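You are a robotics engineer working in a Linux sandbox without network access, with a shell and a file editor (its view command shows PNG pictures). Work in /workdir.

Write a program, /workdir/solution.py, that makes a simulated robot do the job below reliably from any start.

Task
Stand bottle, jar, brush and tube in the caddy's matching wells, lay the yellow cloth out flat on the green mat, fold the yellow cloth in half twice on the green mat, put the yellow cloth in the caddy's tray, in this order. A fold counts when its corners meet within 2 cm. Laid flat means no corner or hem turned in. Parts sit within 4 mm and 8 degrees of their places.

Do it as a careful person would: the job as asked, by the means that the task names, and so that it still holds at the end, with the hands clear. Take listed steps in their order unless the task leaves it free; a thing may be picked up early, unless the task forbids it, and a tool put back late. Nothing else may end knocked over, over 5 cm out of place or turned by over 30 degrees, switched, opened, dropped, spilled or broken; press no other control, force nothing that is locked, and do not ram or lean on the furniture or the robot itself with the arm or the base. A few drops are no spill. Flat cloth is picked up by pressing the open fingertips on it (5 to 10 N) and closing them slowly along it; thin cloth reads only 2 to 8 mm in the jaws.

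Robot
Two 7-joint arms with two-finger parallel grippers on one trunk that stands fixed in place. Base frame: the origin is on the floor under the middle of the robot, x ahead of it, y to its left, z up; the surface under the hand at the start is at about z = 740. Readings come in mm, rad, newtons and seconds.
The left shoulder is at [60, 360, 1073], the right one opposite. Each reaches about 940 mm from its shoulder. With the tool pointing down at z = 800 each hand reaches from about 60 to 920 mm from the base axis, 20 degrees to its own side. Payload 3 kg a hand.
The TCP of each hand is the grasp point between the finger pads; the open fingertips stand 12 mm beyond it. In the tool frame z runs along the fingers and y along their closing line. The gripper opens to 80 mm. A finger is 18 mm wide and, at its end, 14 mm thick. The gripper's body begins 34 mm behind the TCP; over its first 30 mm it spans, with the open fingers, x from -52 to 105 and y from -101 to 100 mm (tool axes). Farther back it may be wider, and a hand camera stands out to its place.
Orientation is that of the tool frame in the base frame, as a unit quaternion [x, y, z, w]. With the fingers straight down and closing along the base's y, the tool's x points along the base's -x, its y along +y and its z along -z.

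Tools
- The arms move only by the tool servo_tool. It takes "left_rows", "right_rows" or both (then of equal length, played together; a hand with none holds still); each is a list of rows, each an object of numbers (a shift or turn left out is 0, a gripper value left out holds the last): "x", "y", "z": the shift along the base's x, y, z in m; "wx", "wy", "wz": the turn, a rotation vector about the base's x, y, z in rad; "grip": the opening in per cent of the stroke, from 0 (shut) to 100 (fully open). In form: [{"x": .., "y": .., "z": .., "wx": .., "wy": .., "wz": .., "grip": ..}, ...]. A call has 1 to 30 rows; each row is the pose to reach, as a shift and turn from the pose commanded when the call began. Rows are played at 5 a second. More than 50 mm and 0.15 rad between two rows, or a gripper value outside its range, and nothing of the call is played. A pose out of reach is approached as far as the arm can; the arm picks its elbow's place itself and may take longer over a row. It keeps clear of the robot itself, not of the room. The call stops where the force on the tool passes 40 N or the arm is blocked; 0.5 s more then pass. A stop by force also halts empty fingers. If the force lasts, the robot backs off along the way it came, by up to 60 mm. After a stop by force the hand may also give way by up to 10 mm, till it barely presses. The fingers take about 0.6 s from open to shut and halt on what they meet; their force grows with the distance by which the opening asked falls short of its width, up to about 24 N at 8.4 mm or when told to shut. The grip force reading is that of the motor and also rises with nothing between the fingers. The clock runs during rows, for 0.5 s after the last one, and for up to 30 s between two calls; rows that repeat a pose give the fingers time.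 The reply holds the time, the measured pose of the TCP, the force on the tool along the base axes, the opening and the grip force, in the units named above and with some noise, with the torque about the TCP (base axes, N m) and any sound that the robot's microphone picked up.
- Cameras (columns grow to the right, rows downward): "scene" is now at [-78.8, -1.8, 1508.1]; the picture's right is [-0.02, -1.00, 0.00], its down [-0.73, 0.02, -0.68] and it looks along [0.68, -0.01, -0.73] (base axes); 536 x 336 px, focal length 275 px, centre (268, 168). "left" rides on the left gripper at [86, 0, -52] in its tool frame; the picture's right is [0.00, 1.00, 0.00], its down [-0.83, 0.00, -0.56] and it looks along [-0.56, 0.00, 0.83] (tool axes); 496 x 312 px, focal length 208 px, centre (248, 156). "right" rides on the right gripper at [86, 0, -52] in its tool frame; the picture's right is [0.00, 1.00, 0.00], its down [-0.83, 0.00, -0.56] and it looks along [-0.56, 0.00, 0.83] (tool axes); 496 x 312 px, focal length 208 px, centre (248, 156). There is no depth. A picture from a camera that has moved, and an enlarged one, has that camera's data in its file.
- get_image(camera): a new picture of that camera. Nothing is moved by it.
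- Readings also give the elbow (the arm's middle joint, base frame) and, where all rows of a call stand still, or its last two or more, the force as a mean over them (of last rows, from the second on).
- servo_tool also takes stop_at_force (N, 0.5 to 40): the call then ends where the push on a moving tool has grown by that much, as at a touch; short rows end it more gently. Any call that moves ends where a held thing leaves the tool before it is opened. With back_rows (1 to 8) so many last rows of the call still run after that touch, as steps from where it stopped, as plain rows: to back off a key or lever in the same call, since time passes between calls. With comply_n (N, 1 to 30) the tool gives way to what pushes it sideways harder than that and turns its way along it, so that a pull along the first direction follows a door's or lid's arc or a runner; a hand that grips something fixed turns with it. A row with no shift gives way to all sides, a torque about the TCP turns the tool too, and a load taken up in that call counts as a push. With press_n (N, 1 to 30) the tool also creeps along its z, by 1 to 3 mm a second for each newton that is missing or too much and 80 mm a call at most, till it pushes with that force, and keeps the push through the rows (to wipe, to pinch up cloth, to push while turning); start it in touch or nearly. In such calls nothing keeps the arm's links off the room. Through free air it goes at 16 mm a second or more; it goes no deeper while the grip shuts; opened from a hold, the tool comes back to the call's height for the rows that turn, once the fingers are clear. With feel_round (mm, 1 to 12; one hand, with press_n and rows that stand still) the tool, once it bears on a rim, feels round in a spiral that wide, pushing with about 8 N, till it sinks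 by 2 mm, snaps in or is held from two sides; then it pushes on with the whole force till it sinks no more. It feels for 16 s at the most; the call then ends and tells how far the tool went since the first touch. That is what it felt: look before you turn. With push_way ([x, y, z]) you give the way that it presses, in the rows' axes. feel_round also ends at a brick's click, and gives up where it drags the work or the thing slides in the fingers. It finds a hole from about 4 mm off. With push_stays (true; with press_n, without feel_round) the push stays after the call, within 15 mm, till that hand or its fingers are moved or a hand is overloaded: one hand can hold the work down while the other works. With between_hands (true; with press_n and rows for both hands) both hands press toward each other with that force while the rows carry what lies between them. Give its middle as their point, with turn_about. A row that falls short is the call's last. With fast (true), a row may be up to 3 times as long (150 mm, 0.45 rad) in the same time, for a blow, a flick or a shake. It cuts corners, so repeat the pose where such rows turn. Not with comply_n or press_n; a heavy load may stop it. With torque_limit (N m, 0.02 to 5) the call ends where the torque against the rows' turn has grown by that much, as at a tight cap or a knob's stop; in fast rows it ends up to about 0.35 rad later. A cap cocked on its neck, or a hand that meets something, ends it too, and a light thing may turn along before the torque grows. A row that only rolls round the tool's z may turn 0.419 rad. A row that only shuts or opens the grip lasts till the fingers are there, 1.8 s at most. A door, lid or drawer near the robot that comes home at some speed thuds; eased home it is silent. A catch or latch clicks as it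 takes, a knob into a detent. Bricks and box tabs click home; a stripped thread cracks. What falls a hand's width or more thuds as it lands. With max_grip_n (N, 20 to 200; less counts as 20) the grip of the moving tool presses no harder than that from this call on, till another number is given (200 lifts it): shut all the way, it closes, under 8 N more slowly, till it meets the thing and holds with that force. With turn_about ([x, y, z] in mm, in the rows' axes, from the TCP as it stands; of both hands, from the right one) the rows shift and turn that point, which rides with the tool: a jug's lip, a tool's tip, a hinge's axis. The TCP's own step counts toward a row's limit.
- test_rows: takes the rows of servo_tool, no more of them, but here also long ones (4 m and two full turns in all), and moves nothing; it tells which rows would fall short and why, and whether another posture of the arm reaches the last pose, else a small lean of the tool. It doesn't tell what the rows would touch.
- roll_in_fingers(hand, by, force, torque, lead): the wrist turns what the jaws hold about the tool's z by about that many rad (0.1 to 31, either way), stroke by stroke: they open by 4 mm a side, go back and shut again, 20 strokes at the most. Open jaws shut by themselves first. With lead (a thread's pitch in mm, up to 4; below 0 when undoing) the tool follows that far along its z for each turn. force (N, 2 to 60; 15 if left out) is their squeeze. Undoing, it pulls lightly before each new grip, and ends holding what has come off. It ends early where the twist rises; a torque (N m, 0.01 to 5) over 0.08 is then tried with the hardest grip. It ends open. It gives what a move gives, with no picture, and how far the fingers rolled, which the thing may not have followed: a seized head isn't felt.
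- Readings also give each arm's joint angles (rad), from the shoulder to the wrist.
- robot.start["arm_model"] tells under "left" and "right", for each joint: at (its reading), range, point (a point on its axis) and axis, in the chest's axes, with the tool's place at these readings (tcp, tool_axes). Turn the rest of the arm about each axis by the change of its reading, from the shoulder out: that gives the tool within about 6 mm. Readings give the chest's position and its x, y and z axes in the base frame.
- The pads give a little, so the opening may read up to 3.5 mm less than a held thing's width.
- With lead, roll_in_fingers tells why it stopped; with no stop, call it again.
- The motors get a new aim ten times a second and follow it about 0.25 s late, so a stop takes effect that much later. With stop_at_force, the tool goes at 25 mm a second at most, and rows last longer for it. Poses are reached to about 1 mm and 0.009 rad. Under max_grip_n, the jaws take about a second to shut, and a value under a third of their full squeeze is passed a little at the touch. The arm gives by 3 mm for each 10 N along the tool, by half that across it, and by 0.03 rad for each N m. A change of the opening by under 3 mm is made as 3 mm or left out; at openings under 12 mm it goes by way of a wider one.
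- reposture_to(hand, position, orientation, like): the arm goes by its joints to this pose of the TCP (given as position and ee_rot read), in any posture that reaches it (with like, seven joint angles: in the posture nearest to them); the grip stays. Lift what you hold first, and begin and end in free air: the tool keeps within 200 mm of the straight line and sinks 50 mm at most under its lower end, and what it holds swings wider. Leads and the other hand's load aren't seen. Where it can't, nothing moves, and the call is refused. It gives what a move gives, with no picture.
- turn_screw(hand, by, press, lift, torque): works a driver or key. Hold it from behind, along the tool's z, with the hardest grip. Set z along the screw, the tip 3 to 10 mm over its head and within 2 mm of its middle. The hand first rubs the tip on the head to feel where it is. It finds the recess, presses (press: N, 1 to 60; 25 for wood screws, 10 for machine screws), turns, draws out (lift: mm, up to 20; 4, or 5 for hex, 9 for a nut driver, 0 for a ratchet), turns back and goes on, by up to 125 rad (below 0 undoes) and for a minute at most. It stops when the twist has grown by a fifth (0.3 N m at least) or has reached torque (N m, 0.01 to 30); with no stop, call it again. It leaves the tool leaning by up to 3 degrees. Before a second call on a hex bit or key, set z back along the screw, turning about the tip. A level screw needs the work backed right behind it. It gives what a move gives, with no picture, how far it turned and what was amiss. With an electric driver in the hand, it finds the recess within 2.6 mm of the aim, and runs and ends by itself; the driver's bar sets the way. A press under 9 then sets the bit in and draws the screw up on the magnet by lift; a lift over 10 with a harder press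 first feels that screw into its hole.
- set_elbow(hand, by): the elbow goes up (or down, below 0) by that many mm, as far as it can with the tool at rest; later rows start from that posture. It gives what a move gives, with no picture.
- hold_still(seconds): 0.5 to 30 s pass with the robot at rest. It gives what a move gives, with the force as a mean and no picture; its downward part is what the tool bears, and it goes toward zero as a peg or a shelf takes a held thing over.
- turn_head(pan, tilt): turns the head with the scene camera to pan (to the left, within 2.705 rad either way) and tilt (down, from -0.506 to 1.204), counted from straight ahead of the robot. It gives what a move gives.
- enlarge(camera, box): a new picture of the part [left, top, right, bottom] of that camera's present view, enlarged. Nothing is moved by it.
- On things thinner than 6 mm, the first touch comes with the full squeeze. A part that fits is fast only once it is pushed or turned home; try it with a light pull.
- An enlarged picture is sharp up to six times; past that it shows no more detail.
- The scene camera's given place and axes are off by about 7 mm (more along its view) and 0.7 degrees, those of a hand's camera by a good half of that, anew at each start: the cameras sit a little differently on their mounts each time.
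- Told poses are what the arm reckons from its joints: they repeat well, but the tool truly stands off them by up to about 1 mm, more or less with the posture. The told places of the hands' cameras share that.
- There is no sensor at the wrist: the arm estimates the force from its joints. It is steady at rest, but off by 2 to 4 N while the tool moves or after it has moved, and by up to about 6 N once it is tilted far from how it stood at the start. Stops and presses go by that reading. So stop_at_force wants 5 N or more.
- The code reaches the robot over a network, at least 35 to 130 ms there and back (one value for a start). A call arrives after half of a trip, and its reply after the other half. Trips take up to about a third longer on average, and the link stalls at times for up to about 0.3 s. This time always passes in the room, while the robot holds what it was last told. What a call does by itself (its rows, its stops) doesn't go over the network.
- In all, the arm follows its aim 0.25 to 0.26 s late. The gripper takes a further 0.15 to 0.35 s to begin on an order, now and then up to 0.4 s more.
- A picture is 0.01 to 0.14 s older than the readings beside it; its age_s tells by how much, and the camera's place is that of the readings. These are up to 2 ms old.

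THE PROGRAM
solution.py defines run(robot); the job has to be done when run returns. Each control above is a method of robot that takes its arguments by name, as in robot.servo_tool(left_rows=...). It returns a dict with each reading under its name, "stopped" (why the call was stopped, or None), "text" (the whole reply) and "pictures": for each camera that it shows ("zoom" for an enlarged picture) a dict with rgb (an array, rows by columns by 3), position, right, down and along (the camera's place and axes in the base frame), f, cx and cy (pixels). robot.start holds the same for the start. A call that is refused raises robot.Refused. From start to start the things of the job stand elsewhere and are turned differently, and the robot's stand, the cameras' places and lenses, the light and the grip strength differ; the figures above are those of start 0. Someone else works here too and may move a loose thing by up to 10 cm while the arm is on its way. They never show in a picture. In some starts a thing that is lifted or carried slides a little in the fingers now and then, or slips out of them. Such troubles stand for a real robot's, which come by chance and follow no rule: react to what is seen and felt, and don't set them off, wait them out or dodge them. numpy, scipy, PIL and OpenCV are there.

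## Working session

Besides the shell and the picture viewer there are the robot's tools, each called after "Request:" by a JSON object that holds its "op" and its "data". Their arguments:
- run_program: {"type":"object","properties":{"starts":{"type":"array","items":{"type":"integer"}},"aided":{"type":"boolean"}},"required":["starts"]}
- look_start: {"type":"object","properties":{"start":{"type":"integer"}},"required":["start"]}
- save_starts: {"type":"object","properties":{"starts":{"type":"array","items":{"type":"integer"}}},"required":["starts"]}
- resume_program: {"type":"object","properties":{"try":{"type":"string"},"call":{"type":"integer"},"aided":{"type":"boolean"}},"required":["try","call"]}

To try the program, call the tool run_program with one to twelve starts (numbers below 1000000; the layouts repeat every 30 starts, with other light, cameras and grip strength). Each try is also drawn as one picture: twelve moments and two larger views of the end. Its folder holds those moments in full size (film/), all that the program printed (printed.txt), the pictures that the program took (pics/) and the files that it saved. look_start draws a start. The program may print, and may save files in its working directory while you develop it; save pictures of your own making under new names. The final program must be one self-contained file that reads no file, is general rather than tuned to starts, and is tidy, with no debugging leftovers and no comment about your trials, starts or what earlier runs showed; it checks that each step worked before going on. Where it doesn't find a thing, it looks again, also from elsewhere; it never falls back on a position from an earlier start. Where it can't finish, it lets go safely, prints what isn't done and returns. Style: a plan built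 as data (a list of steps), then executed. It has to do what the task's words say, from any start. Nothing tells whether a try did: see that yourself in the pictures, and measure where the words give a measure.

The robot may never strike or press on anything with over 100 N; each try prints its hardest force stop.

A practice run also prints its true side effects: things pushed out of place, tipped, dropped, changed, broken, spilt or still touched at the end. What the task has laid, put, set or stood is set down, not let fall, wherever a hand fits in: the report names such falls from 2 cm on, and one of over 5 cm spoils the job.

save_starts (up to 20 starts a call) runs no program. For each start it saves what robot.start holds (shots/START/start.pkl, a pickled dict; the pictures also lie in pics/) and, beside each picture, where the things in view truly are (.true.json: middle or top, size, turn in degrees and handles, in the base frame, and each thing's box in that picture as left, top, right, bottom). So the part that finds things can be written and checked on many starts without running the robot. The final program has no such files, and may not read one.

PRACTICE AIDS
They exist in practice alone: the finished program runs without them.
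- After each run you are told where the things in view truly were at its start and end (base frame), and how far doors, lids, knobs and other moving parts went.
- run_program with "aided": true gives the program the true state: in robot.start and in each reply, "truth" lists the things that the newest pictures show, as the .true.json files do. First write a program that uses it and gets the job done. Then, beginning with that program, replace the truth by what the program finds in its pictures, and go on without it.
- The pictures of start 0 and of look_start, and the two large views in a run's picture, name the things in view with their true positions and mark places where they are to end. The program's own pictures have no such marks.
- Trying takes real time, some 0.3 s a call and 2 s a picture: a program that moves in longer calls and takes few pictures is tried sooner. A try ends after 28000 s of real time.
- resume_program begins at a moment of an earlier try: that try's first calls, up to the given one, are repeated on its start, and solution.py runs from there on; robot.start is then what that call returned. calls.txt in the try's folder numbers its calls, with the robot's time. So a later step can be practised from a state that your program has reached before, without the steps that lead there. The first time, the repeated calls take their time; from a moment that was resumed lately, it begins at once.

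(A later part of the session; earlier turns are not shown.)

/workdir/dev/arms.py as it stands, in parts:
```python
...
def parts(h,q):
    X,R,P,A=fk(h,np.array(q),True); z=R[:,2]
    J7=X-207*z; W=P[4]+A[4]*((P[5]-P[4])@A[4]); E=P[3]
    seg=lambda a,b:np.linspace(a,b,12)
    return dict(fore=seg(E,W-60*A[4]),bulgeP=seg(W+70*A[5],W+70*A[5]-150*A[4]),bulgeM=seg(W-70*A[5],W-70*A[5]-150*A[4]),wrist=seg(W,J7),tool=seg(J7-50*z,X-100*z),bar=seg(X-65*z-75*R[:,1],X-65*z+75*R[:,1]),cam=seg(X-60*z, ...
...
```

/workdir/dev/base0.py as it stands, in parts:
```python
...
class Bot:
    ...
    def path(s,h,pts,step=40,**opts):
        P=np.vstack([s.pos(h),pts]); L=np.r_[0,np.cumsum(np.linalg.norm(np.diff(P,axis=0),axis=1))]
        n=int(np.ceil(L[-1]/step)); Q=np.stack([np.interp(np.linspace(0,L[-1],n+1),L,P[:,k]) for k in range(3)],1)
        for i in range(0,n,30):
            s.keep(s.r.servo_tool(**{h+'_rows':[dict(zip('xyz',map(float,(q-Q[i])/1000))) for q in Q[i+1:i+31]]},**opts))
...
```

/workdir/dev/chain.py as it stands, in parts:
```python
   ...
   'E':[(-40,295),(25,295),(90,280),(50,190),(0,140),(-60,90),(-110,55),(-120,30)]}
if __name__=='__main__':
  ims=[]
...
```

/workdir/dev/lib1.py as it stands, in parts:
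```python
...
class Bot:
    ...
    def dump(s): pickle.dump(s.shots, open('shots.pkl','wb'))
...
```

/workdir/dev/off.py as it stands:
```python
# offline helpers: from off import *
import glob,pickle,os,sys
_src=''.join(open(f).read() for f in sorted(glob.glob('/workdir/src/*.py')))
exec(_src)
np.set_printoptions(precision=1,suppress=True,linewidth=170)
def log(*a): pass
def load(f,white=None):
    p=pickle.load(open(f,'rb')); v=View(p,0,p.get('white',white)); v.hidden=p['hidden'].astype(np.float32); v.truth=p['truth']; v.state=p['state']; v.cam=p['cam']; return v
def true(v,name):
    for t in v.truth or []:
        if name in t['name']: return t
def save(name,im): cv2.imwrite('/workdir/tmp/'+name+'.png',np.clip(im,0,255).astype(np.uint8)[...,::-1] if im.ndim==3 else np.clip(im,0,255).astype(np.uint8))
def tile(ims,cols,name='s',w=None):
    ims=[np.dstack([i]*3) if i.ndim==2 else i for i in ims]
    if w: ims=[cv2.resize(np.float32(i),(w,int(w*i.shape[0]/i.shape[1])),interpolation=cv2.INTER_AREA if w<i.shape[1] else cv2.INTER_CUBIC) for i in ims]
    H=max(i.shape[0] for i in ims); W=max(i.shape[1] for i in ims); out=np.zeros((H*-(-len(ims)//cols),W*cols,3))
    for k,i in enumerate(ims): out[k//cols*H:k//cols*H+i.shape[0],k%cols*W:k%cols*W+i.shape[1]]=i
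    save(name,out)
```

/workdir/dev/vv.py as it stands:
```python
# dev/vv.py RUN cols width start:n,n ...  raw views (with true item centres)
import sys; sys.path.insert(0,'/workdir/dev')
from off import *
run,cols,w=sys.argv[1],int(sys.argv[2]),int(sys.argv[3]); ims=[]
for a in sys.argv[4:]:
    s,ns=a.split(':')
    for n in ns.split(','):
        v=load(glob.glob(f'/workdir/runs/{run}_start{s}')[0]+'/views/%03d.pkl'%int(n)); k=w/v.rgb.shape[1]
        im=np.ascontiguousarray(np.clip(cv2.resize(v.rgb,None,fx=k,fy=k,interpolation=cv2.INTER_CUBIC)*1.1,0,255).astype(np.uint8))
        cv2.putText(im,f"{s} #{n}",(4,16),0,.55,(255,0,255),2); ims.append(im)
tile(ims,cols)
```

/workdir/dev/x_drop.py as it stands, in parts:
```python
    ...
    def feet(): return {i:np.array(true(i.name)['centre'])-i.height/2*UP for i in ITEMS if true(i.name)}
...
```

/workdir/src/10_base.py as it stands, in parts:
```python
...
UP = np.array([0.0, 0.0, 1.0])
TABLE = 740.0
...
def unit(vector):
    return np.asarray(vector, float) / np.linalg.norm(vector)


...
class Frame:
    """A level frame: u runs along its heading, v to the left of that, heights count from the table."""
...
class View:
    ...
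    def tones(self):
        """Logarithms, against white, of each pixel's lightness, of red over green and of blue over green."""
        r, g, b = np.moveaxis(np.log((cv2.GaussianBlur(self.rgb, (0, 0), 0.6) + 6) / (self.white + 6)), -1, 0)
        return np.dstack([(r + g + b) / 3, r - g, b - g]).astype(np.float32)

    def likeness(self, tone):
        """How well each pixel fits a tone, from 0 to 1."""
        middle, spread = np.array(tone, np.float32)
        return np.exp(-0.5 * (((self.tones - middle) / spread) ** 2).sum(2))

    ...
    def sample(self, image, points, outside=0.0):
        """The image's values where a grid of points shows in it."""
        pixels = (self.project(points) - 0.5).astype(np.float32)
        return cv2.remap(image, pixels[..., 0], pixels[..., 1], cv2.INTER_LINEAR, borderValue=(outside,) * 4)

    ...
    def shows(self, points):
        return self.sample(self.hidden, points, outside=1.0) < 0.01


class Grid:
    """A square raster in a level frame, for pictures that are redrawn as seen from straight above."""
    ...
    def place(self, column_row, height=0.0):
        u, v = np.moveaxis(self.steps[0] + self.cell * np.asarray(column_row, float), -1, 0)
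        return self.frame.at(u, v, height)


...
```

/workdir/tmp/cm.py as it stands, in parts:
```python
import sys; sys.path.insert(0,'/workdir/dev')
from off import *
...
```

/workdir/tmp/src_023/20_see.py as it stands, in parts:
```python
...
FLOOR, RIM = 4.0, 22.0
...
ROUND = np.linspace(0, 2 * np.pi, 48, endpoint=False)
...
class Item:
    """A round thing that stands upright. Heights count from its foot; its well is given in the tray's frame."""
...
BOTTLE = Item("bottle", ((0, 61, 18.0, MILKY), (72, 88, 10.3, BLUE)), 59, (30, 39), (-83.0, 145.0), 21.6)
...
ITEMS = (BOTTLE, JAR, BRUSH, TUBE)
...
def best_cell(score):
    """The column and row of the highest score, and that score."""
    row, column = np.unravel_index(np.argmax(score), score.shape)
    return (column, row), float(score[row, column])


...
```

```bash
cd /workdir; grep -l -i "left the\|leaves the\|slip\|held thing" runs/*/trace.txt runs/*/log.txt runs/*/printed.txt 2>/dev/null | head -40; grep -h -i "left the\|leaves the\|held thing" runs/*/trace.txt | cut -c1-260 | head -20
```

```text
runs/016_start2/trace.txt
runs/017_start4/trace.txt
runs/017_start5/trace.txt
runs/019_start10/trace.txt
runs/019_start14/trace.txt
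runs/020_start8/trace.txt
runs/021_start0/trace.txt
runs/021_start1/trace.txt
runs/021_start10/trace.txt
runs/021_start11/trace.txt
runs/021_start12/trace.txt
runs/021_start14/trace.txt
runs/021_start17/trace.txt
runs/022_start0/trace.txt
runs/022_start1/trace.txt
runs/022_start12/trace.txt
runs/022_start4/trace.txt
runs/023_start1/trace.txt
runs/023_start12/trace.txt
runs/023_start2/trace.txt
runs/023_start4/trace.txt
runs/023_start5/trace.txt
runs/026_start11/trace.txt
runs/026_start14/trace.txt
runs/026_start6/trace.txt
runs/010_start2/log.txt
runs/010_start4/log.txt
runs/011_start2/log.txt
runs/011_start9/log.txt
runs/013_start0/log.txt
runs/016_start2/log.txt
runs/017_start4/log.txt
runs/017_start5/log.txt
runs/018_start1/log.txt
runs/019_start10/log.txt
runs/019_start14/log.txt
runs/020_start8/log.txt
runs/021_start0/log.txt
runs/021_start1/log.txt
runs/021_start10/log.txt
21.7 8  l [501.1, 191.1, 829.4] F[-2.3, -0.8, 3.4] w25.2 g0.3 stopped in row 5 (left hand): the held thing left the tool; the commanded pose is now the measured one
22.9 9  l [515.1, 223.4, 830.9] F[-1.5, -0.2, 0.4] w23.9 g22.8 stopped in row 7 (left hand): the held thing left the tool; the commanded pose is now the measured one
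38.8 13  l [551.4, 176.7, 808.9] F[-1.1, 1.1, 0.8] w12.8 g0.0 stopped in row 11 (left hand): the held thing left the tool; the commanded pose is now the measured one
89.7 2  r [701.7, -30.4, 757.1] F[0.8, 0.6, -0.8] w0.0 g0.0 stopped in row 2 (right hand): the held thing left the tool; the commanded pose is now the measured one
109.2 2  l [743.4, -37.4, 757.9] F[-2.4, -1.5, -1.6] w0.0 g20.7 stopped in row 2 (left hand): the held thing left the tool; the commanded pose is now the measured one
301.2 2  r [707.1, -72.4, 760.2] F[1.1, -0.3, -0.3] w0.0 g21.1 stopped in row 2 (right hand): the held thing left the tool; the commanded pose is now the measured one
254.7 14  r [639.1, 153.8, 1160.6] F[-0.3, 0.2, -0.8] w0.0 g34.0 stopped in row 14 (right hand): the held thing left the tool; the commanded pose is now the measured one
86.1 2  r [657.2, -54.5, 758.0] F[-1.2, -1.1, -0.8] w0.0 g10.9 stopped in row 2 (right hand): the held thing left the tool; the commanded pose is now the measured one
229.5 2  l [544.0, -96.1, 757.6] F[1.1, -1.2, -1.9] w0.0 g6.7 r [709.3, -268.1, 759.5] F[-1.6, 0.0, -1.6] w2.8 g21.9 stopped in row 2 (left hand): the held thing left the tool; the commanded pose is now the measured one
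97.3 2  r [658.0, 27.9, 758.1] F[1.7, 0.3, 0.4] w0.0 g17.2 stopped in row 2 (right hand): the held thing left the tool; the commanded pose is now the measured one
182.5 2  r [686.7, -80.7, 757.7] F[-0.1, 0.7, -0.7] w0.0 g27.8 stopped in row 2 (right hand): the held thing left the tool; the commanded pose is now the measured one
216.9 2  l [658.8, -103.4, 757.2] F[0.8, -1.1, 0.2] w0.0 g27.4 stopped in row 2 (left hand): the held thing left the tool; the commanded pose is now the measured one
180.8 2 {'max_grip_n': 200} r [636.8, -32.1, 757.1] F[2.1, -1.6, -2.3] w0.0 g27.3 stopped in row 2 (right hand): the held thing left the tool; the commanded pose is now the measured one
91.0 2  r [640.7, -37.0, 759.5] F[0.0, -0.9, -0.9] w0.0 g0.1 stopped in row 2 (right hand): the held thing left the tool; the commanded pose is now the measured one
242.7 2 {'max_grip_n': 200} r [553.6, -148.6, 759.5] F[1.5, 0.8, 0.4] w0.0 g3.1 stopped in row 1 (right hand): the held thing left the tool; the commanded pose is now the measured one
125.5 2  r [470.3, -62.1, 759.6] F[-0.5, 0.5, -1.3] w0.0 g18.4 stopped in row 2 (right hand): the held thing left the tool; the commanded pose is now the measured one
136.9 2  l [577.0, -83.9, 758.7] F[1.5, -0.4, -2.3] w0.0 g12.1 r [731.5, -274.2, 758.0] F[-0.8, -0.2, -1.4] w2.0 g23.7 stopped in row 2 (left hand): the held thing left the tool; the commanded pose is now the measured one
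372.6 2  l [561.3, -109.7, 757.0] F[1.3, 0.1, -0.9] w2.4 g23.6 r [732.8, -285.8, 759.2] F[-1.4, -0.9, -0.3] w0.0 g11.5 stopped in row 2 (right hand): the held thing left the tool; the commanded pose is now the measured one
263.9 13  r [828.3, -73.1, 870.2] F[1.3, 2.1, -0.2] w0.0 g9.6 stopped in row 5 (right hand): the held thing left the tool; the commanded pose is now the measured one
145.0 2  r [674.7, -122.5, 757.8] F[3.4, -1.6, -0.4] w0.0 g26.9 stopped in row 2 (right hand): the held thing left the tool; the commanded pose is now the measured one
```

```bash
cd /workdir; for f in runs/*/trace.txt; do grep -i "held thing" $f | awk -v f=$f '{ok=0; for(i=1;i<=NF;i++) if($i ~ /^w[0-9]/ && substr($i,2)+0>6) ok=1; if(ok) print f, $0}'; done | cut -c1-150; for s in 6 11 14; do echo; echo == $s; grep -B4 -A2 "held thing" runs/026_start$s/trace.txt | cut -c1-130; done; grep -i "moved\|someone\|slid\|slip" runs/*/printed.txt | head
```

```text
runs/016_start2/trace.txt 21.7 8  l [501.1, 191.1, 829.4] F[-2.3, -0.8, 3.4] w25.2 g0.3 stopped in row 5 (left hand): the held thing left the tool; th
runs/017_start4/trace.txt 22.9 9  l [515.1, 223.4, 830.9] F[-1.5, -0.2, 0.4] w23.9 g22.8 stopped in row 7 (left hand): the held thing left the tool; t
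runs/017_start5/trace.txt 38.8 13  l [551.4, 176.7, 808.9] F[-1.1, 1.1, 0.8] w12.8 g0.0 stopped in row 11 (left hand): the held thing left the tool; t
runs/026_start11/trace.txt 48.3 9  l [566.1, 185.9, 809.3] F[1.6, -0.1, 1.4] w21.0 g0.1 stopped in row 9 (left hand): the held thing left the tool; th
runs/026_start6/trace.txt 72.6 8  l [493.2, 144.7, 809.6] F[0.6, -0.3, -0.4] w28.0 g0.0 stopped in row 7 (left hand): the held thing left the tool; th

== 6
66.0 16  l [532.9, 230.8, 862.1] F[-0.8, 0.9, 1.0] w79.6 g0.0 
67.8 6  l [444.8, 41.2, 861.8] F[-0.2, 1.2, -0.3] w79.6 g0.1 
69.2 4  l [445.9, 42.6, 784.2] F[-0.7, 0.2, 0.3] w63.6 g0.0 
70.7 2  l [445.6, 42.7, 783.5] F[-0.7, 0.5, 0.5] w43.6 g25.0 
72.6 8  l [493.2, 144.7, 809.6] F[0.6, -0.3, -0.4] w28.0 g0.0 stopped in row 7 (left hand): the held thing left the tool; the comm
74.7 4  l [493.2, 144.9, 809.5] F[0.8, -0.4, -0.5] w80.0 g0.1 
75.7 2  l [493.3, 144.8, 880.9] F[0.6, -0.1, -1.0] w80.0 g0.0 

== 11
40.9 9  l [569.7, 194.0, 862.2] F[0.8, -1.7, 1.2] w80.1 g0.1 
42.7 6  l [481.1, 6.3, 862.6] F[0.5, -0.3, -0.6] w80.1 g0.0 
44.1 4  l [480.7, 7.0, 783.3] F[0.9, -2.4, 1.0] w63.9 g0.0 
46.0 2  l [480.6, 7.2, 783.5] F[1.2, -2.3, 0.4] w43.2 g35.1 
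48.3 9  l [566.1, 185.9, 809.3] F[1.6, -0.1, 1.4] w21.0 g0.1 stopped in row 9 (left hand): the held thing left the tool; the comma
50.4 4  l [566.2, 186.4, 809.3] F[1.7, 0.3, 1.3] w79.8 g0.0 
51.4 2  l [565.8, 186.2, 879.6] F[0.4, 0.8, -0.7] w79.8 g0.0 

== 14
66.8 10  l [614.0, 150.7, 862.2] F[-1.4, -0.1, -1.0] w80.0 g0.0 
68.7 6  l [406.3, 74.5, 862.3] F[-1.3, 0.4, -1.0] w80.0 g0.1 
70.0 3  l [407.6, 73.9, 790.9] F[-1.8, 0.8, -0.6] w48.1 g0.1 
71.4 2  l [407.7, 73.9, 790.9] F[-1.6, 0.8, -0.8] w26.0 g26.1 
74.0 9  l [580.5, 138.3, 815.8] F[-3.2, 0.7, 0.0] w0.0 g21.5 stopped in row 9 (left hand): the held thing left the tool; the comma
76.2 4  l [580.6, 138.1, 815.9] F[-3.2, 0.6, 0.1] w79.8 g0.0 
77.2 2  l [580.1, 138.3, 880.0] F[-1.9, 0.6, -1.9] w79.8 g0.2 
runs/018_start1/printed.txt:slipped
```

```bash
cd /workdir; python dev/vv.py 026 3 560 1:25,26 3:24,26 6:16,25 13:25,27 17:24,25 20:25 24:26; grep -h -A1 "carried" runs/016_*/log.txt runs/017_*/log.txt | cut -c1-150 | head -60
```

```text
 carried [526.0, 240.7, 828.0] {'centre': [526.0, 240.0, 813.0], 'tilt': 1, 'yaw': -45.0}
well bottle [-1.1, 0.5] 0.36
--
 carried [570.6, 195.8, 808.4] {'centre': [570.0, 194.0, 789.0], 'tilt': 0, 'yaw': -45.0}
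well jar [0.9, 0.1] 0.38
--
 carried [613.3, 152.7, 816.5] {'centre': [613.0, 152.0, 809.0], 'tilt': 0, 'yaw': -45.0}
well brush [-0.5, -1.0] 0.32
--
 carried [648.2, 117.6, 826.2] {'centre': [649.0, 117.0, 804.0], 'tilt': 0, 'yaw': -45.0}
well tube [4.0, 4.9] 0.25
--
 carried [522.8, 307.0, 828.6] {'centre': [522.0, 309.0, 814.0], 'tilt': 1, 'yaw': -45.0}
well bottle [6.7, -7.5] 0.38
--
 carried [567.6, 263.8, 808.9] {'centre': [568.0, 264.0, 790.0], 'tilt': 0, 'yaw': -45.0}
well jar [2.5, 0.1] 0.48
--
 carried [610.5, 220.8, 816.1] {'centre': [609.0, 223.0, 808.0], 'tilt': 1, 'yaw': -44.0}
well brush [1.7, -6.6] 0.29
--
 carried [644.6, 185.1, 826.3] {'centre': [645.0, 186.0, 804.0], 'tilt': 0, 'yaw': -45.0}
well tube [-4.1, -5.2] 0.29
--
 carried [488.8, 346.0, 828.0] {'centre': [489.0, 346.0, 813.0], 'tilt': 0, 'yaw': -45.0}
well bottle [-0.1, 1.1] 0.46
--
 carried [533.6, 300.5, 808.5] {'centre': [534.0, 301.0, 790.0], 'tilt': 0, 'yaw': -45.0}
well jar [2.2, 0.3] 0.34
--
 carried [575.5, 256.4, 815.3] {'centre': [576.0, 257.0, 808.0], 'tilt': 0, 'yaw': -45.0}
well brush [2.6, 0.6] 0.49
--
 carried [610.9, 221.8, 826.2] {'centre': [612.0, 222.0, 803.0], 'tilt': 1, 'yaw': -46.0}
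well tube [-2.2, -7.4] 0.36
--
 carried [525.4, 240.9, 828.0] {'centre': [524.0, 241.0, 813.0], 'tilt': 0, 'yaw': -45.0}
well bottle [-0.6, -0.1, 0.0] 0.29 0.42
--
 carried [570.7, 196.7, 808.8] {'centre': [570.0, 196.0, 790.0], 'tilt': 0, 'yaw': -44.0}
well jar [2.2, 0.4, 0.0] 0.11 0.19
--
 carried [614.5, 153.3, 816.0] {'centre': [614.0, 154.0, 808.0], 'tilt': 0, 'yaw': -45.0}
well brush [0.7, -0.4, 0.0] 0.22 0.36
--
 carried [649.4, 120.1, 826.7] {'centre': [649.0, 120.0, 804.0], 'tilt': 0, 'yaw': -45.0}
well tube [1.5, -1.6, 0.0] 0.3 0.42
--
 carried [522.9, 306.1, 827.9] {'centre': [522.0, 308.0, 813.0], 'tilt': 0, 'yaw': -45.0}
well bottle [-0.8, 3.6, 0.0] 0.24 0.41
--
 carried [568.7, 261.6, 809.2] {'centre': [569.0, 262.0, 790.0], 'tilt': 1, 'yaw': -45.0}
well jar [-1.4, 1.8, -0.0] 0.09 0.18
--
 carried [524.7, 239.4, 828.0] {'centre': [525.0, 239.0, 813.0], 'tilt': 0, 'yaw': -45.0}
well bottle [-0.8, 0.3, 0.0] 0.3 0.43
--
 carried [488.8, 345.4, 827.5] {'centre': [489.0, 345.0, 812.0], 'tilt': 0, 'yaw': -45.0}
well bottle [-0.9, 0.7, 0.0] 0.31 0.42
--
```

View /workdir/tmp/s.png

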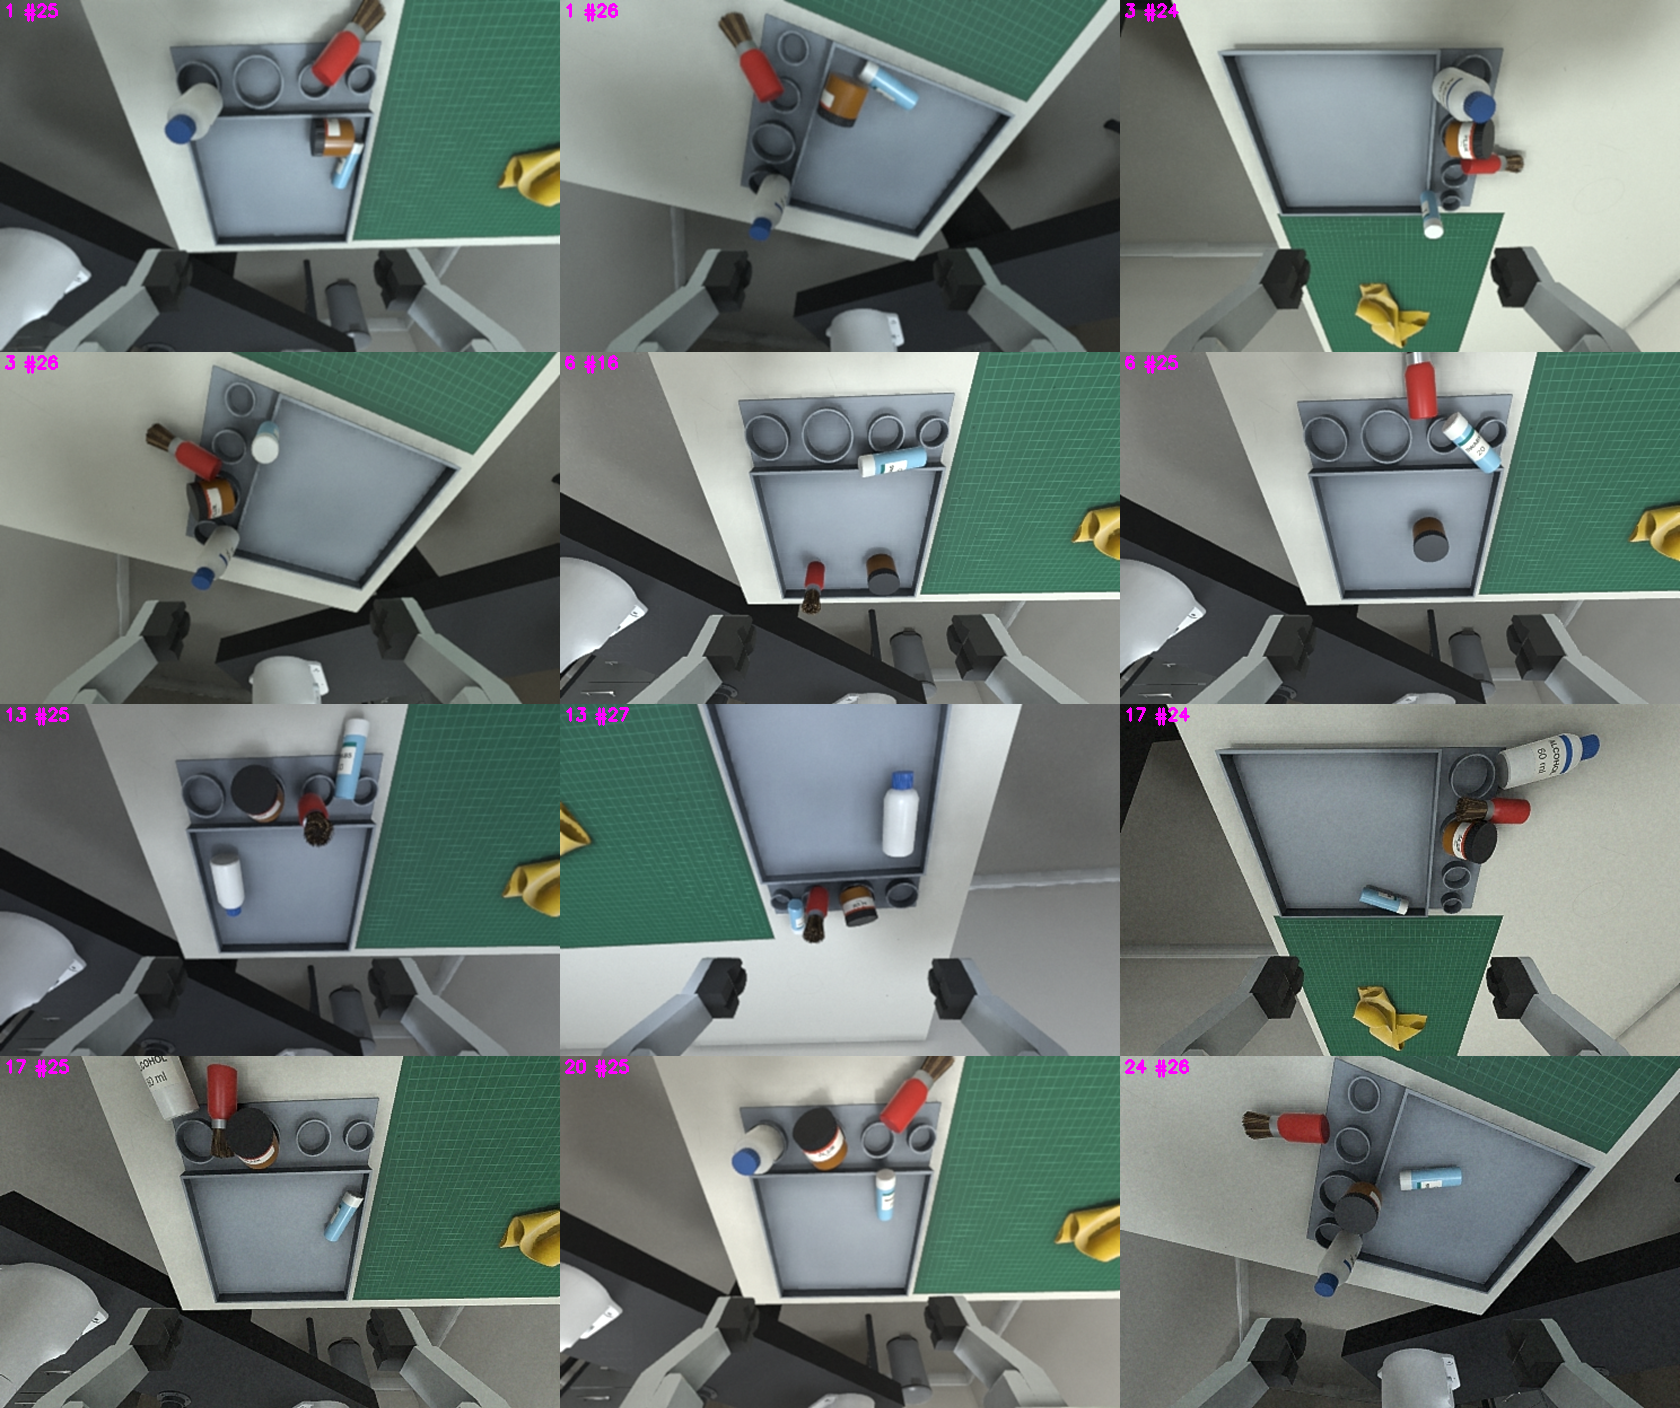

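```bash
cd /workdir; cat > dev/sets.py <<'E'
import sys,re; sys.path.insert(0,'/workdir/dev')
from off import *
def sets(run='026'):
    out=[]
    for d in sorted(glob.glob(f'/workdir/runs/{run}_*'),key=lambda d:int(re.findall(r'start(\d+)',d)[0])):
        ns=[int(n) for n in re.findall(r'^VIEW (?:start|dropped) (\d+)',open(d+'/log.txt').read(),re.M)]; groups=[]
        for n in ns:
            if groups and n==groups[-1][-1]+1: groups[-1].append(n)
            else: groups.append([n])
        for g in groups:
            vs=[load(d+'/views/%03d.pkl'%n) for n in g]; T={}
            for v in vs:
                for t in v.truth or []: T[t['name']]=t
            out.append((d.split('start')[1]+'#%d'%g[0],vs,lambda name,T=T:next((t for k,t in T.items() if name in k),None)))
    return out
E
cat > tmp/tones.py <<'E'
import sys; sys.path.insert(0,'/workdir/dev')
from sets import *
import matplotlib; matplotlib.use('Agg'); import matplotlib.pyplot as plt
S=sets(); D={}; bg=[]
def chroma(v,tone):
    m,s=np.array(tone); return np.exp(-.5*(((v.tones-m)/(s*[3,2,2]))**2).sum(2)).astype(np.float32)
rng=np.random.default_rng(0)
for name,vs,T in S:
    for item in ITEMS:
        t=T(item.name)
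        if not t: continue
        c=np.array(t['centre']); tl=np.radians(t['tilt']); key=item.parts[1 if item is BOTTLE else 0]; L=[chroma(v,key[3]) for v in vs]
        hs=np.radians(np.arange(0,360,3)); ax=np.c_[np.sin(tl)*np.cos(hs),np.sin(tl)*np.sin(hs),np.cos(tl)+0*hs]
        pts=c+ax[:,None]*(np.linspace(key[0]+2,key[1]-2,9)-item.height/2)[:,None]
        a=ax[np.argmax(ndimage.gaussian_filter1d(sum(v.sample(l,pts).mean(1) for v,l in zip(vs,L)),2,mode='wrap'))]
        for k,(lo,hi,r,tone) in enumerate(item.parts):
            for v in vs:
                n=rng.normal(size=(60,3)); n-=np.outer(n@a,a); n/=np.linalg.norm(n,axis=1)[:,None]
                p=c+np.outer(rng.uniform(lo+3,hi-3,60)-item.height/2,a)+r*n; e=unit(v.position-c)
                p=p[(n@e>.45)]
                if len(p): 
                    ok=v.shows(p[None])[0]; D.setdefault((item.name,k,t['tilt']>30),[]).append(v.sample(v.tones,p[None])[0][ok])
    for v in vs: bg.append(v.tones[:200].reshape(-1,3)[rng.integers(0,200*496,150)])
bg=np.vstack(bg); fig,ax=plt.subplots(2,4,figsize=(20,10))
for j,item in enumerate(ITEMS):
    for row,(x,y) in enumerate(((1,2),(0,2))):
        A=ax[row,j]; A.plot(bg[:,x],bg[:,y],'.',c='0.75',ms=1.5)
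        for k in (0,1):
            for ly in (False,True):
                P=np.vstack(D[item.name,k,ly]); A.plot(P[:,x],P[:,y],'.',ms=2,c=[['b','c'],['r','orange']][k][ly])
        A.set_title(item.name+(' rg/bg' if row==0 else ' light/bg')); A.grid()
plt.tight_layout(); plt.savefig('tmp/s.png',dpi=80)
E
python tmp/tones.py
```

```text
Traceback (most recent call last):
  File "/workdir/tmp/tones.py", line 3, in <module>
    import matplotlib; matplotlib.use('Agg'); import matplotlib.pyplot as plt
    ^^^^^^^^^^^^^^^^^
ModuleNotFoundError: No module named 'matplotlib'
```

View /workdir/tmp/s.png

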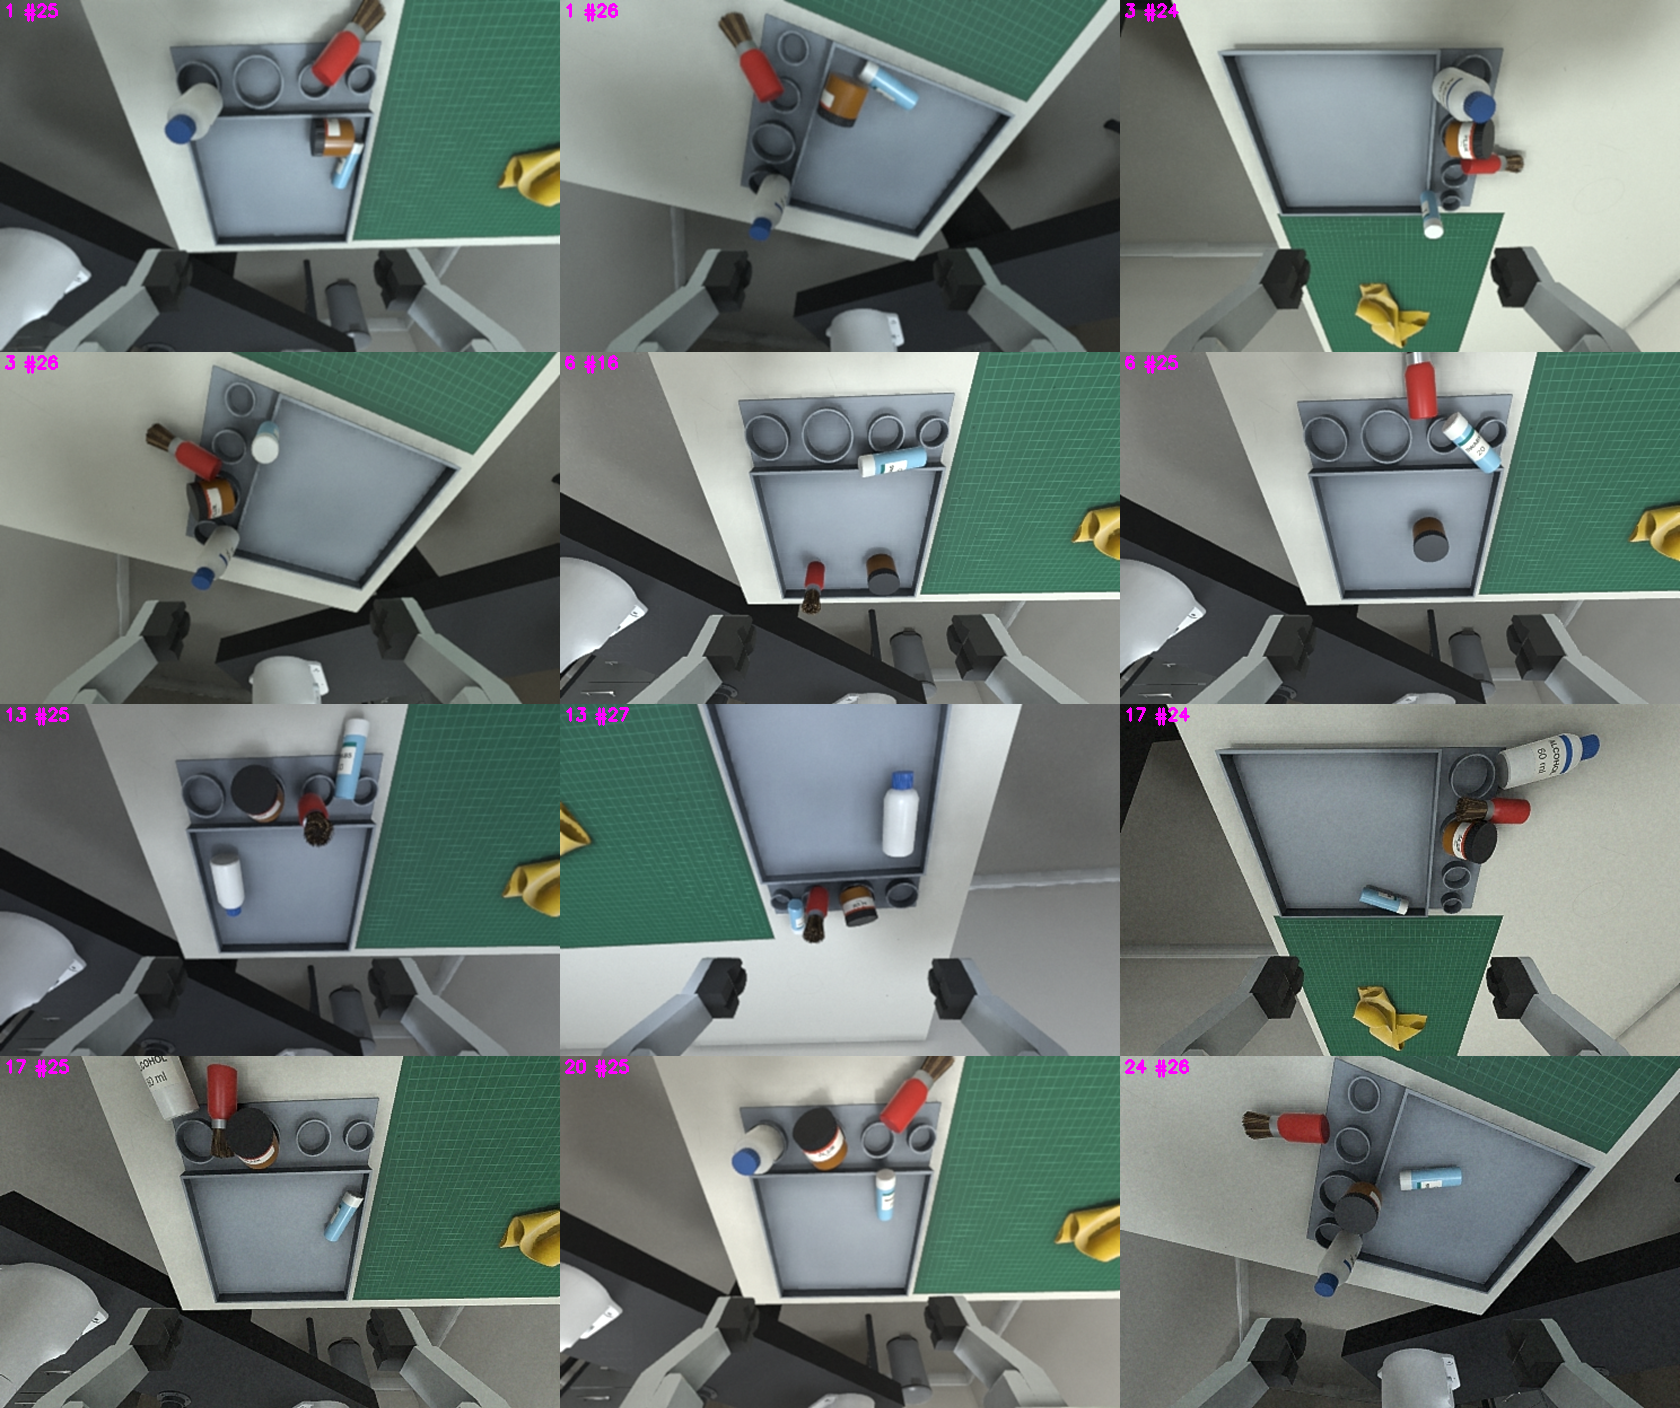

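```bash
cd /workdir; python - <<'E'
s=open('tmp/tones.py').read()
s=s.replace("import matplotlib; matplotlib.use('Agg'); import matplotlib.pyplot as plt\n","")
s=s[:s.index('bg=np.vstack(bg)')]+'''
bg=np.vstack(bg); ims=[]; W=400
for (x,y),(x0,x1,y0,y1) in (((1,2),(-.8,1.6,-1.2,1.2)),((0,2),(-2.8,.8,-1.2,1.2))):
    for item in ITEMS:
        im=np.full((W,W,3),255,np.uint8); px=lambda a,b:(np.clip((a-x0)/(x1-x0)*W,0,W-1).astype(int),np.clip((y1-b)/(y1-y0)*W,0,W-1).astype(int))
        for g in np.arange(-2.8,1.7,.4):
            a,b=px(np.array(g),np.array(g)); im[:,a]=220; im[b]=220; cv2.putText(im,'%.1f'%g,(int(a)-10,W-3),0,.33,(0,0,0)); cv2.putText(im,'%.1f'%g,(2,int(b)),0,.33,(0,0,0))
        a,b=px(bg[:,x],bg[:,y]); im[b,a]=150
        for k in (0,1):
            for ly in (False,True):
                P=np.vstack(D[item.name,k,ly]); a,b=px(P[:,x],P[:,y]); im[b,a]=[[(0,0,255),(0,200,200)],[(255,0,0),(255,160,0)]][k][ly]
        cv2.putText(im,item.name,(50,20),0,.6,(0,0,0)); ims.append(im)
tile(ims,4)
for k,v in sorted(D.items()): print(k,np.percentile(np.vstack(v),[10,50,90],axis=0).T.round(2).tolist())
'''
open('tmp/tones.py','w').write(s)
E
python tmp/tones.py 2>&1 | sed -E 's/([0-9]\.[0-9]{2})[0-9]+/\1/g'
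```

```text
('bottle', 0, False) [[-1.04, -0.6, -0.34], [-0.04, -0.01, 0.01], [-0.02, 0.01, 0.06]]
('bottle', 0, True) [[-0.36, -0.05, 0.13], [-0.02, -0.01, -0.0], [0.01, 0.03, 0.04]]
('bottle', 1, False) [[-1.45, -1.25, -0.77], [-0.46, -0.36, -0.12], [0.22, 0.44, 0.5]]
('bottle', 1, True) [[-1.06, -0.76, -0.49], [-0.44, -0.33, -0.08], [0.18, 0.46, 0.53]]
('brush', 0, False) [[-1.67, -1.44, -1.18], [0.38, 0.92, 1.02], [-0.01, 0.03, 0.09]]
('brush', 0, True) [[-1.25, -0.9, -0.67], [0.31, 0.95, 1.07], [-0.07, -0.04, 0.05]]
('brush', 1, False) [[-2.0, -1.73, -1.43], [0.09, 0.17, 0.21], [-0.23, -0.18, -0.06]]
('brush', 1, True) [[-1.59, -1.1, -0.43], [-0.01, 0.15, 0.19], [-0.21, -0.15, 0.04]]
('jar', 0, False) [[-1.72, -1.48, -0.95], [0.09, 0.28, 0.33], [-0.4, -0.27, -0.01]]
('jar', 0, True) [[-1.41, -0.91, -0.28], [0.0, 0.32, 0.39], [-0.7, -0.39, 0.02]]
('jar', 1, False) [[-1.94, -1.75, -1.44], [-0.05, 0.02, 0.19], [-0.11, 0.05, 0.1]]
('jar', 1, True) [[-1.75, -1.28, -0.67], [-0.05, -0.0, 0.34], [-0.23, 0.05, 0.09]]
('tube', 0, False) [[-1.09, -0.79, -0.49], [-0.29, -0.26, -0.04], [0.03, 0.17, 0.19]]
('tube', 0, True) [[-0.77, -0.19, 0.08], [-0.29, -0.2, -0.0], [0.02, 0.13, 0.17]]
('tube', 1, False) [[-0.57, -0.44, -0.28], [-0.07, -0.03, -0.01], [0.01, 0.04, 0.07]]
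('tube', 1, True) [[-0.75, -0.11, 0.14], [-0.06, -0.02, 0.0], [0.01, 0.04, 0.1]]
```

View /workdir/tmp/s.png

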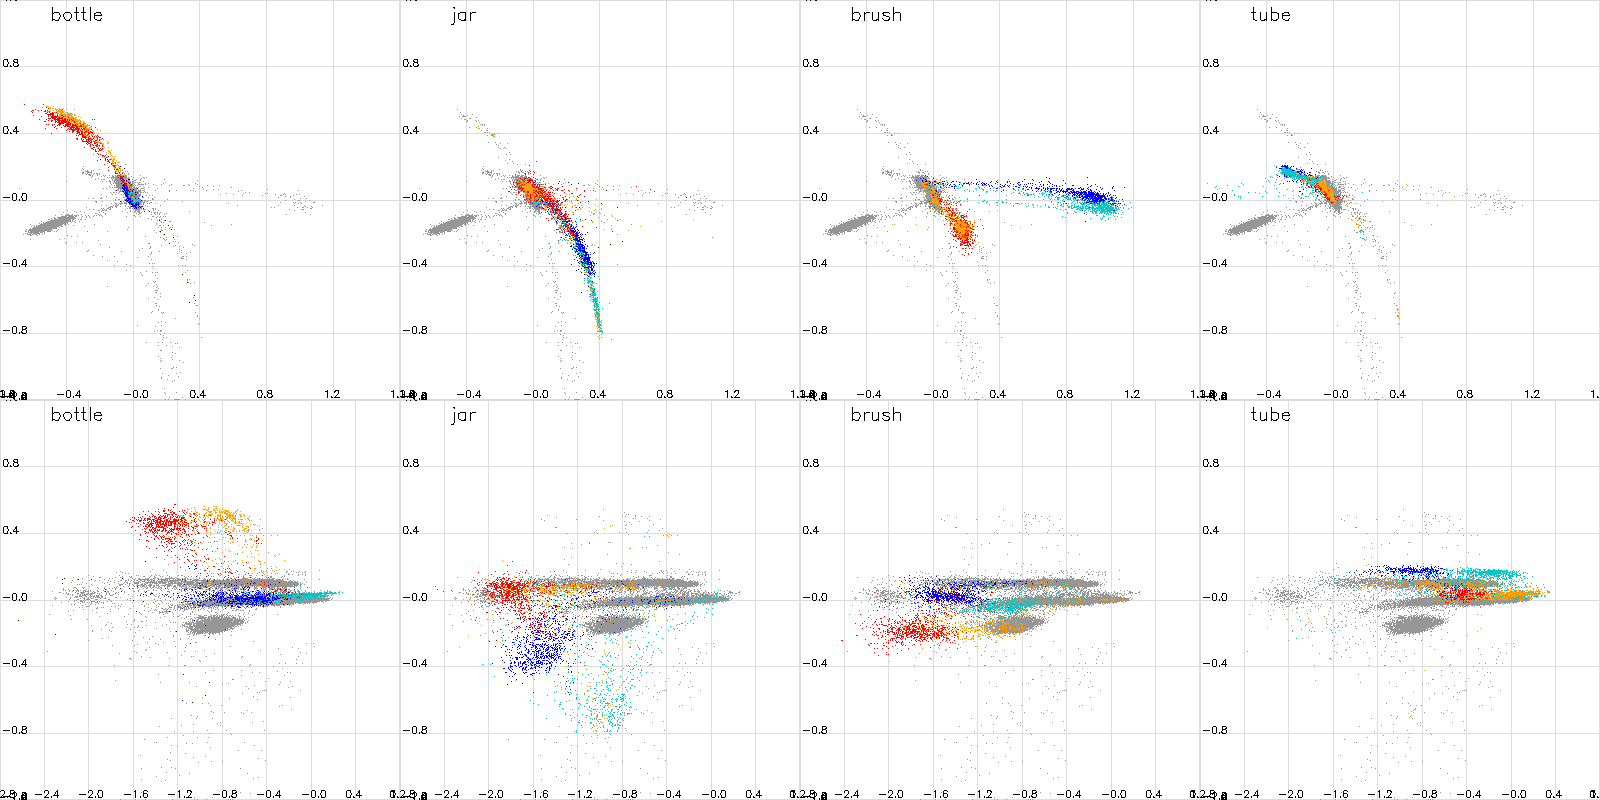

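```bash
cd /workdir; cp -r src tmp/src_026; cat > tmp/loc.py <<'E'
import sys,time; sys.path.insert(0,'/workdir/dev')
from sets import *
BLUE = (-1.0, -0.38, 0.46), (0.6, 0.1, 0.09)
MILKY = (-0.3, -0.015, 0.02), (0.4, 0.025, 0.025)
RED = (-1.2, 0.9, 0.0), (0.6, 0.22, 0.1)
BRISTLE = (-1.5, 0.16, -0.17), (0.5, 0.05, 0.06)
AMBER = (-1.2, 0.34, -0.46), (0.5, 0.05, 0.17)
CHARCOAL = (-1.55, -0.02, 0.06), (0.35, 0.04, 0.04)
PALE_BLUE = (-0.5, -0.26, 0.16), (0.45, 0.05, 0.03)
WHITE = (-0.1, -0.02, 0.035), (0.3, 0.025, 0.025)
BOTTLE = Item("bottle", ((0, 61, 18.0, MILKY), (72, 88, 10.3, BLUE)), 59, (30, 39), (-83.0, 145.0), 21.6)
JAR = Item("jar", ((0, 32, 21.5, AMBER), (32, 43, 22.0, CHARCOAL)), 40, (38, 47), (-19.2, 145.0), 25.7)
BRUSH = Item("brush", ((0, 36, 13.8, RED), (52, 77, 12.0, BRISTLE)), 47, (14, 31), (41.6, 145.0), 17.7)
TUBE = Item("tube", ((0, 56, 10.7, PALE_BLUE), (56, 69, 11.0, WHITE)), 57, (16, 25), (90.6, 145.0), 14.3)
ITEMS = (BOTTLE, JAR, BRUSH, TUBE)
KEY={BOTTLE:1,JAR:0,BRUSH:0,TUBE:0}
P=dict(edge=1.0,sat=3.0,up=0.93,key=1.0,other=0.6)
def units(v): return v/(np.linalg.norm(v,axis=-1,keepdims=True)+1e-9)
def ring(angles): return np.c_[np.cos(angles),np.sin(angles),0*angles]
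class Finder:
    def __init__(self,item,views):
        self.item,self.views=item,views
        self.fits=[[np.minimum(P['sat']*v.likeness(part[3]),1)*(1-v.hidden) for part in item.parts] for v in views]
        self.faces=[]; edges=[]
        for k,(low,high,radius,_) in enumerate(item.parts):
            f=[(radius*n+h*UP,n) for n in ring(np.linspace(-1,1,5)) for h in np.linspace(low+2,high-2,6)]
            end,sign=((0,-1),(high,1))[k]
            f+=[(r*radius*n+end*UP,sign*UP*radius/(high-low)*(2 if k else 1)) for n in ring(ROUND[::6]) for r in (.45,.85)]
            self.faces.append(np.array(f).transpose(1,0,2))
            edges+=[(radius*n+h*UP,n,0*UP) for n in ring(np.array([-1,1])*np.pi/2) for h in np.arange(low+2,high,6)]
            edges+=[(radius*n+end*UP,n,sign*UP) for n in ring(ROUND[::3])]
        self.edges=np.array(edges).transpose(1,0,2)
    def score(self,middles,axes,detail=False):
        item=self.item; feet=middles-item.height/2*axes; total=np.zeros((3,2,len(feet)))
        for view,fits in zip(self.views,self.fits):
            eye=units(view.position-middles); side=units(np.cross(axes,eye)); basis=np.stack([np.cross(side,axes),side,axes],1)
            facing=(basis@eye[...,None])[...,0]
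            for k,((points,normals),fit) in enumerate(zip(self.faces,fits)):
                w=np.maximum(facing@normals.T,0); pts=feet[:,None]+points@basis
                total[k]+=[(w*view.sample(fit,pts)).sum(1),(w*(1-.7*view.sample(view.hidden,pts,1.0))).sum(1)]
            points,radial,ends=self.edges; pts=feet[:,None]+points@basis
            span=max(.8,1.1*np.linalg.norm(view.position-middles[0])/view.focal)
            out=span*(units(radial+ends)@basis)*1.2
            w=((facing@radial.T)*(facing@ends.T)<=0)*1.0; shown=view.shows(pts)
            c=np.sqrt(np.linalg.norm((view.sample(view.tones,pts+out)-view.sample(view.tones,pts-out))*[1,2,2],axis=-1))
            total[2]+=[(w*shown*np.minimum(c,1)).sum(1),(w*(.3+.7*shown)).sum(1)]
        s=total[:,0]/total[:,1]; k=KEY[item]
        if detail: return s[[k,1-k,2],0]
        lowest=middles[:,2]-TABLE-np.abs(axes[:,2])*item.height/2-np.hypot(axes[:,0],axes[:,1])*item.radius
        return (s[k]+.15)**P['key']*(s[1-k]+.15)**P['other']*s[2]**P['edge']*np.exp(-(np.maximum(-lowest-6,0)+np.maximum(lowest-RIM-4,0))/20)
    def seeds(self,near,half):
        grid=Grid(Frame(near,0.),half,3.); k=KEY[self.item]; best=[]
        for h in np.arange(8,112,4):
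            m=np.mean([cv2.GaussianBlur(v.sample(f[k],grid.points(h)),(0,0),self.item.parts[k][2]/6) for v,f in zip(self.views,self.fits)],0)
            cell,s=best_cell(m); best.append((s,h,cell))
        s,h,cell=max(best); return grid.place(cell,h)
    def evolve(self,states,free):
        rng=np.random.default_rng(0)
        for spread in 7*.75**np.arange(10):
            states=states[np.argsort(-self.score(states[:,:3],states[:,3:]))[:24]]
            states=np.vstack([states,np.repeat(states,20,0)+spread*np.array(free)*rng.normal(size=(480,6))])
            states[:,3:]=units(states[:,3:])
        s=self.score(states[:,:3],states[:,3:]); return states[np.argmax(s)],s.max()
    def find(self,near,half):
        item=self.item; key=self.seeds(near,half); low,high=item.parts[KEY[item]][:2]
        rng=np.random.default_rng(0); axes=units(rng.normal(size=(4000,3))); 
        mids=key+axes*(item.height-low-high)/2+rng.normal(size=(4000,3))*item.radius/3
        free=self.evolve(np.c_[mids,axes],[.7,.7,.7,.035,.035,.035])
        g=Grid(Frame(key,0.),40,3.).points(FLOOR+item.height/2).reshape(-1,3)
        up=self.evolve(np.c_[g,np.tile(UP,(len(g),1))],[.5,.5,0,0,0,0])
        return free,up
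def one(a):
    name,vs,T=S[a]; out=[]; vs=vs[:NV]; near=np.array(T('caddy')['centre'])
    for item in ITEMS:
        t=T(item.name)
        if not t: continue
        F=Finder(item,vs); t0=time.time(); (f,fs),(u,us)=F.find(near,300); c=np.array(t['centre'])
        out.append((name,item.name,t['tilt'],c[2]-740-item.height/2,f,fs,u,us,c,F.score(f[None,:3],f[None,3:],True),time.time()-t0))
    return out
NV=3
if __name__=='__main__':
    for a in sys.argv[1:]:
        k,v=a.split('='); P[k]=float(v)
    NV=int(P.get('nv',3))
    S=sets(); from multiprocessing import Pool
    R=sum(Pool(8).map(one,range(len(S))),[]); pickle.dump(R,open('/workdir/tmp/loc.pkl','wb')); E={}
    for name,it,tilt,fz,f,fs,u,us,c,d,dt in R:
        tl=np.degrees(np.arccos(f[5])); e=f[:3]-c; st=tilt<3 and fz<8
        E.setdefault((it,st),[]).append([np.hypot(*e[:2]),abs(e[2]),abs(tl-tilt),us/fs,fs,np.linalg.norm((u[:3]-c)[:2]) if st else 0])
        if np.linalg.norm(e)>7 or abs(tl-tilt)>12 or (us/fs>.8)!=st: print(name,it,'tilt',tilt,round(tl),'fz',fz,'err',e.round(),'score %.2f up %.2f'%(fs,us/fs),(d*100).round())
    for k,v in sorted(E.items()): print(k,len(v),'med',np.median(v,0).round(2).tolist(),'max',np.max(v,0).round(2).tolist(),'min',np.min(v,0)[3:5].round(2).tolist())
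    print('time',np.mean([r[-1] for r in R]))
E
nproc; OMP_NUM_THREADS=1 python tmp/loc.py
```

```text
2multiprocessing.pool.RemoteTraceback: 
"""
Traceback (most recent call last):
  File "/workdir/tmp/loc.py", line 73, in one
    name,vs,T=S[a]; out=[]; vs=vs[:NV]; near=np.array(T('caddy')['centre'])
                                                      ~~~~~~~~~~^^^^^^^^^^
KeyError: 'centre'
"""

The above exception was the direct cause of the following exception:

Traceback (most recent call last):
  File "/workdir/tmp/loc.py", line 86, in <module>
    R=sum(Pool(8).map(one,range(len(S))),[]); pickle.dump(R,open('/workdir/tmp/loc.pkl','wb')); E={}
          ~~~~~~~~~~~^^^^^^^^^^^^^^^^^^^
KeyError: 'centre'
```

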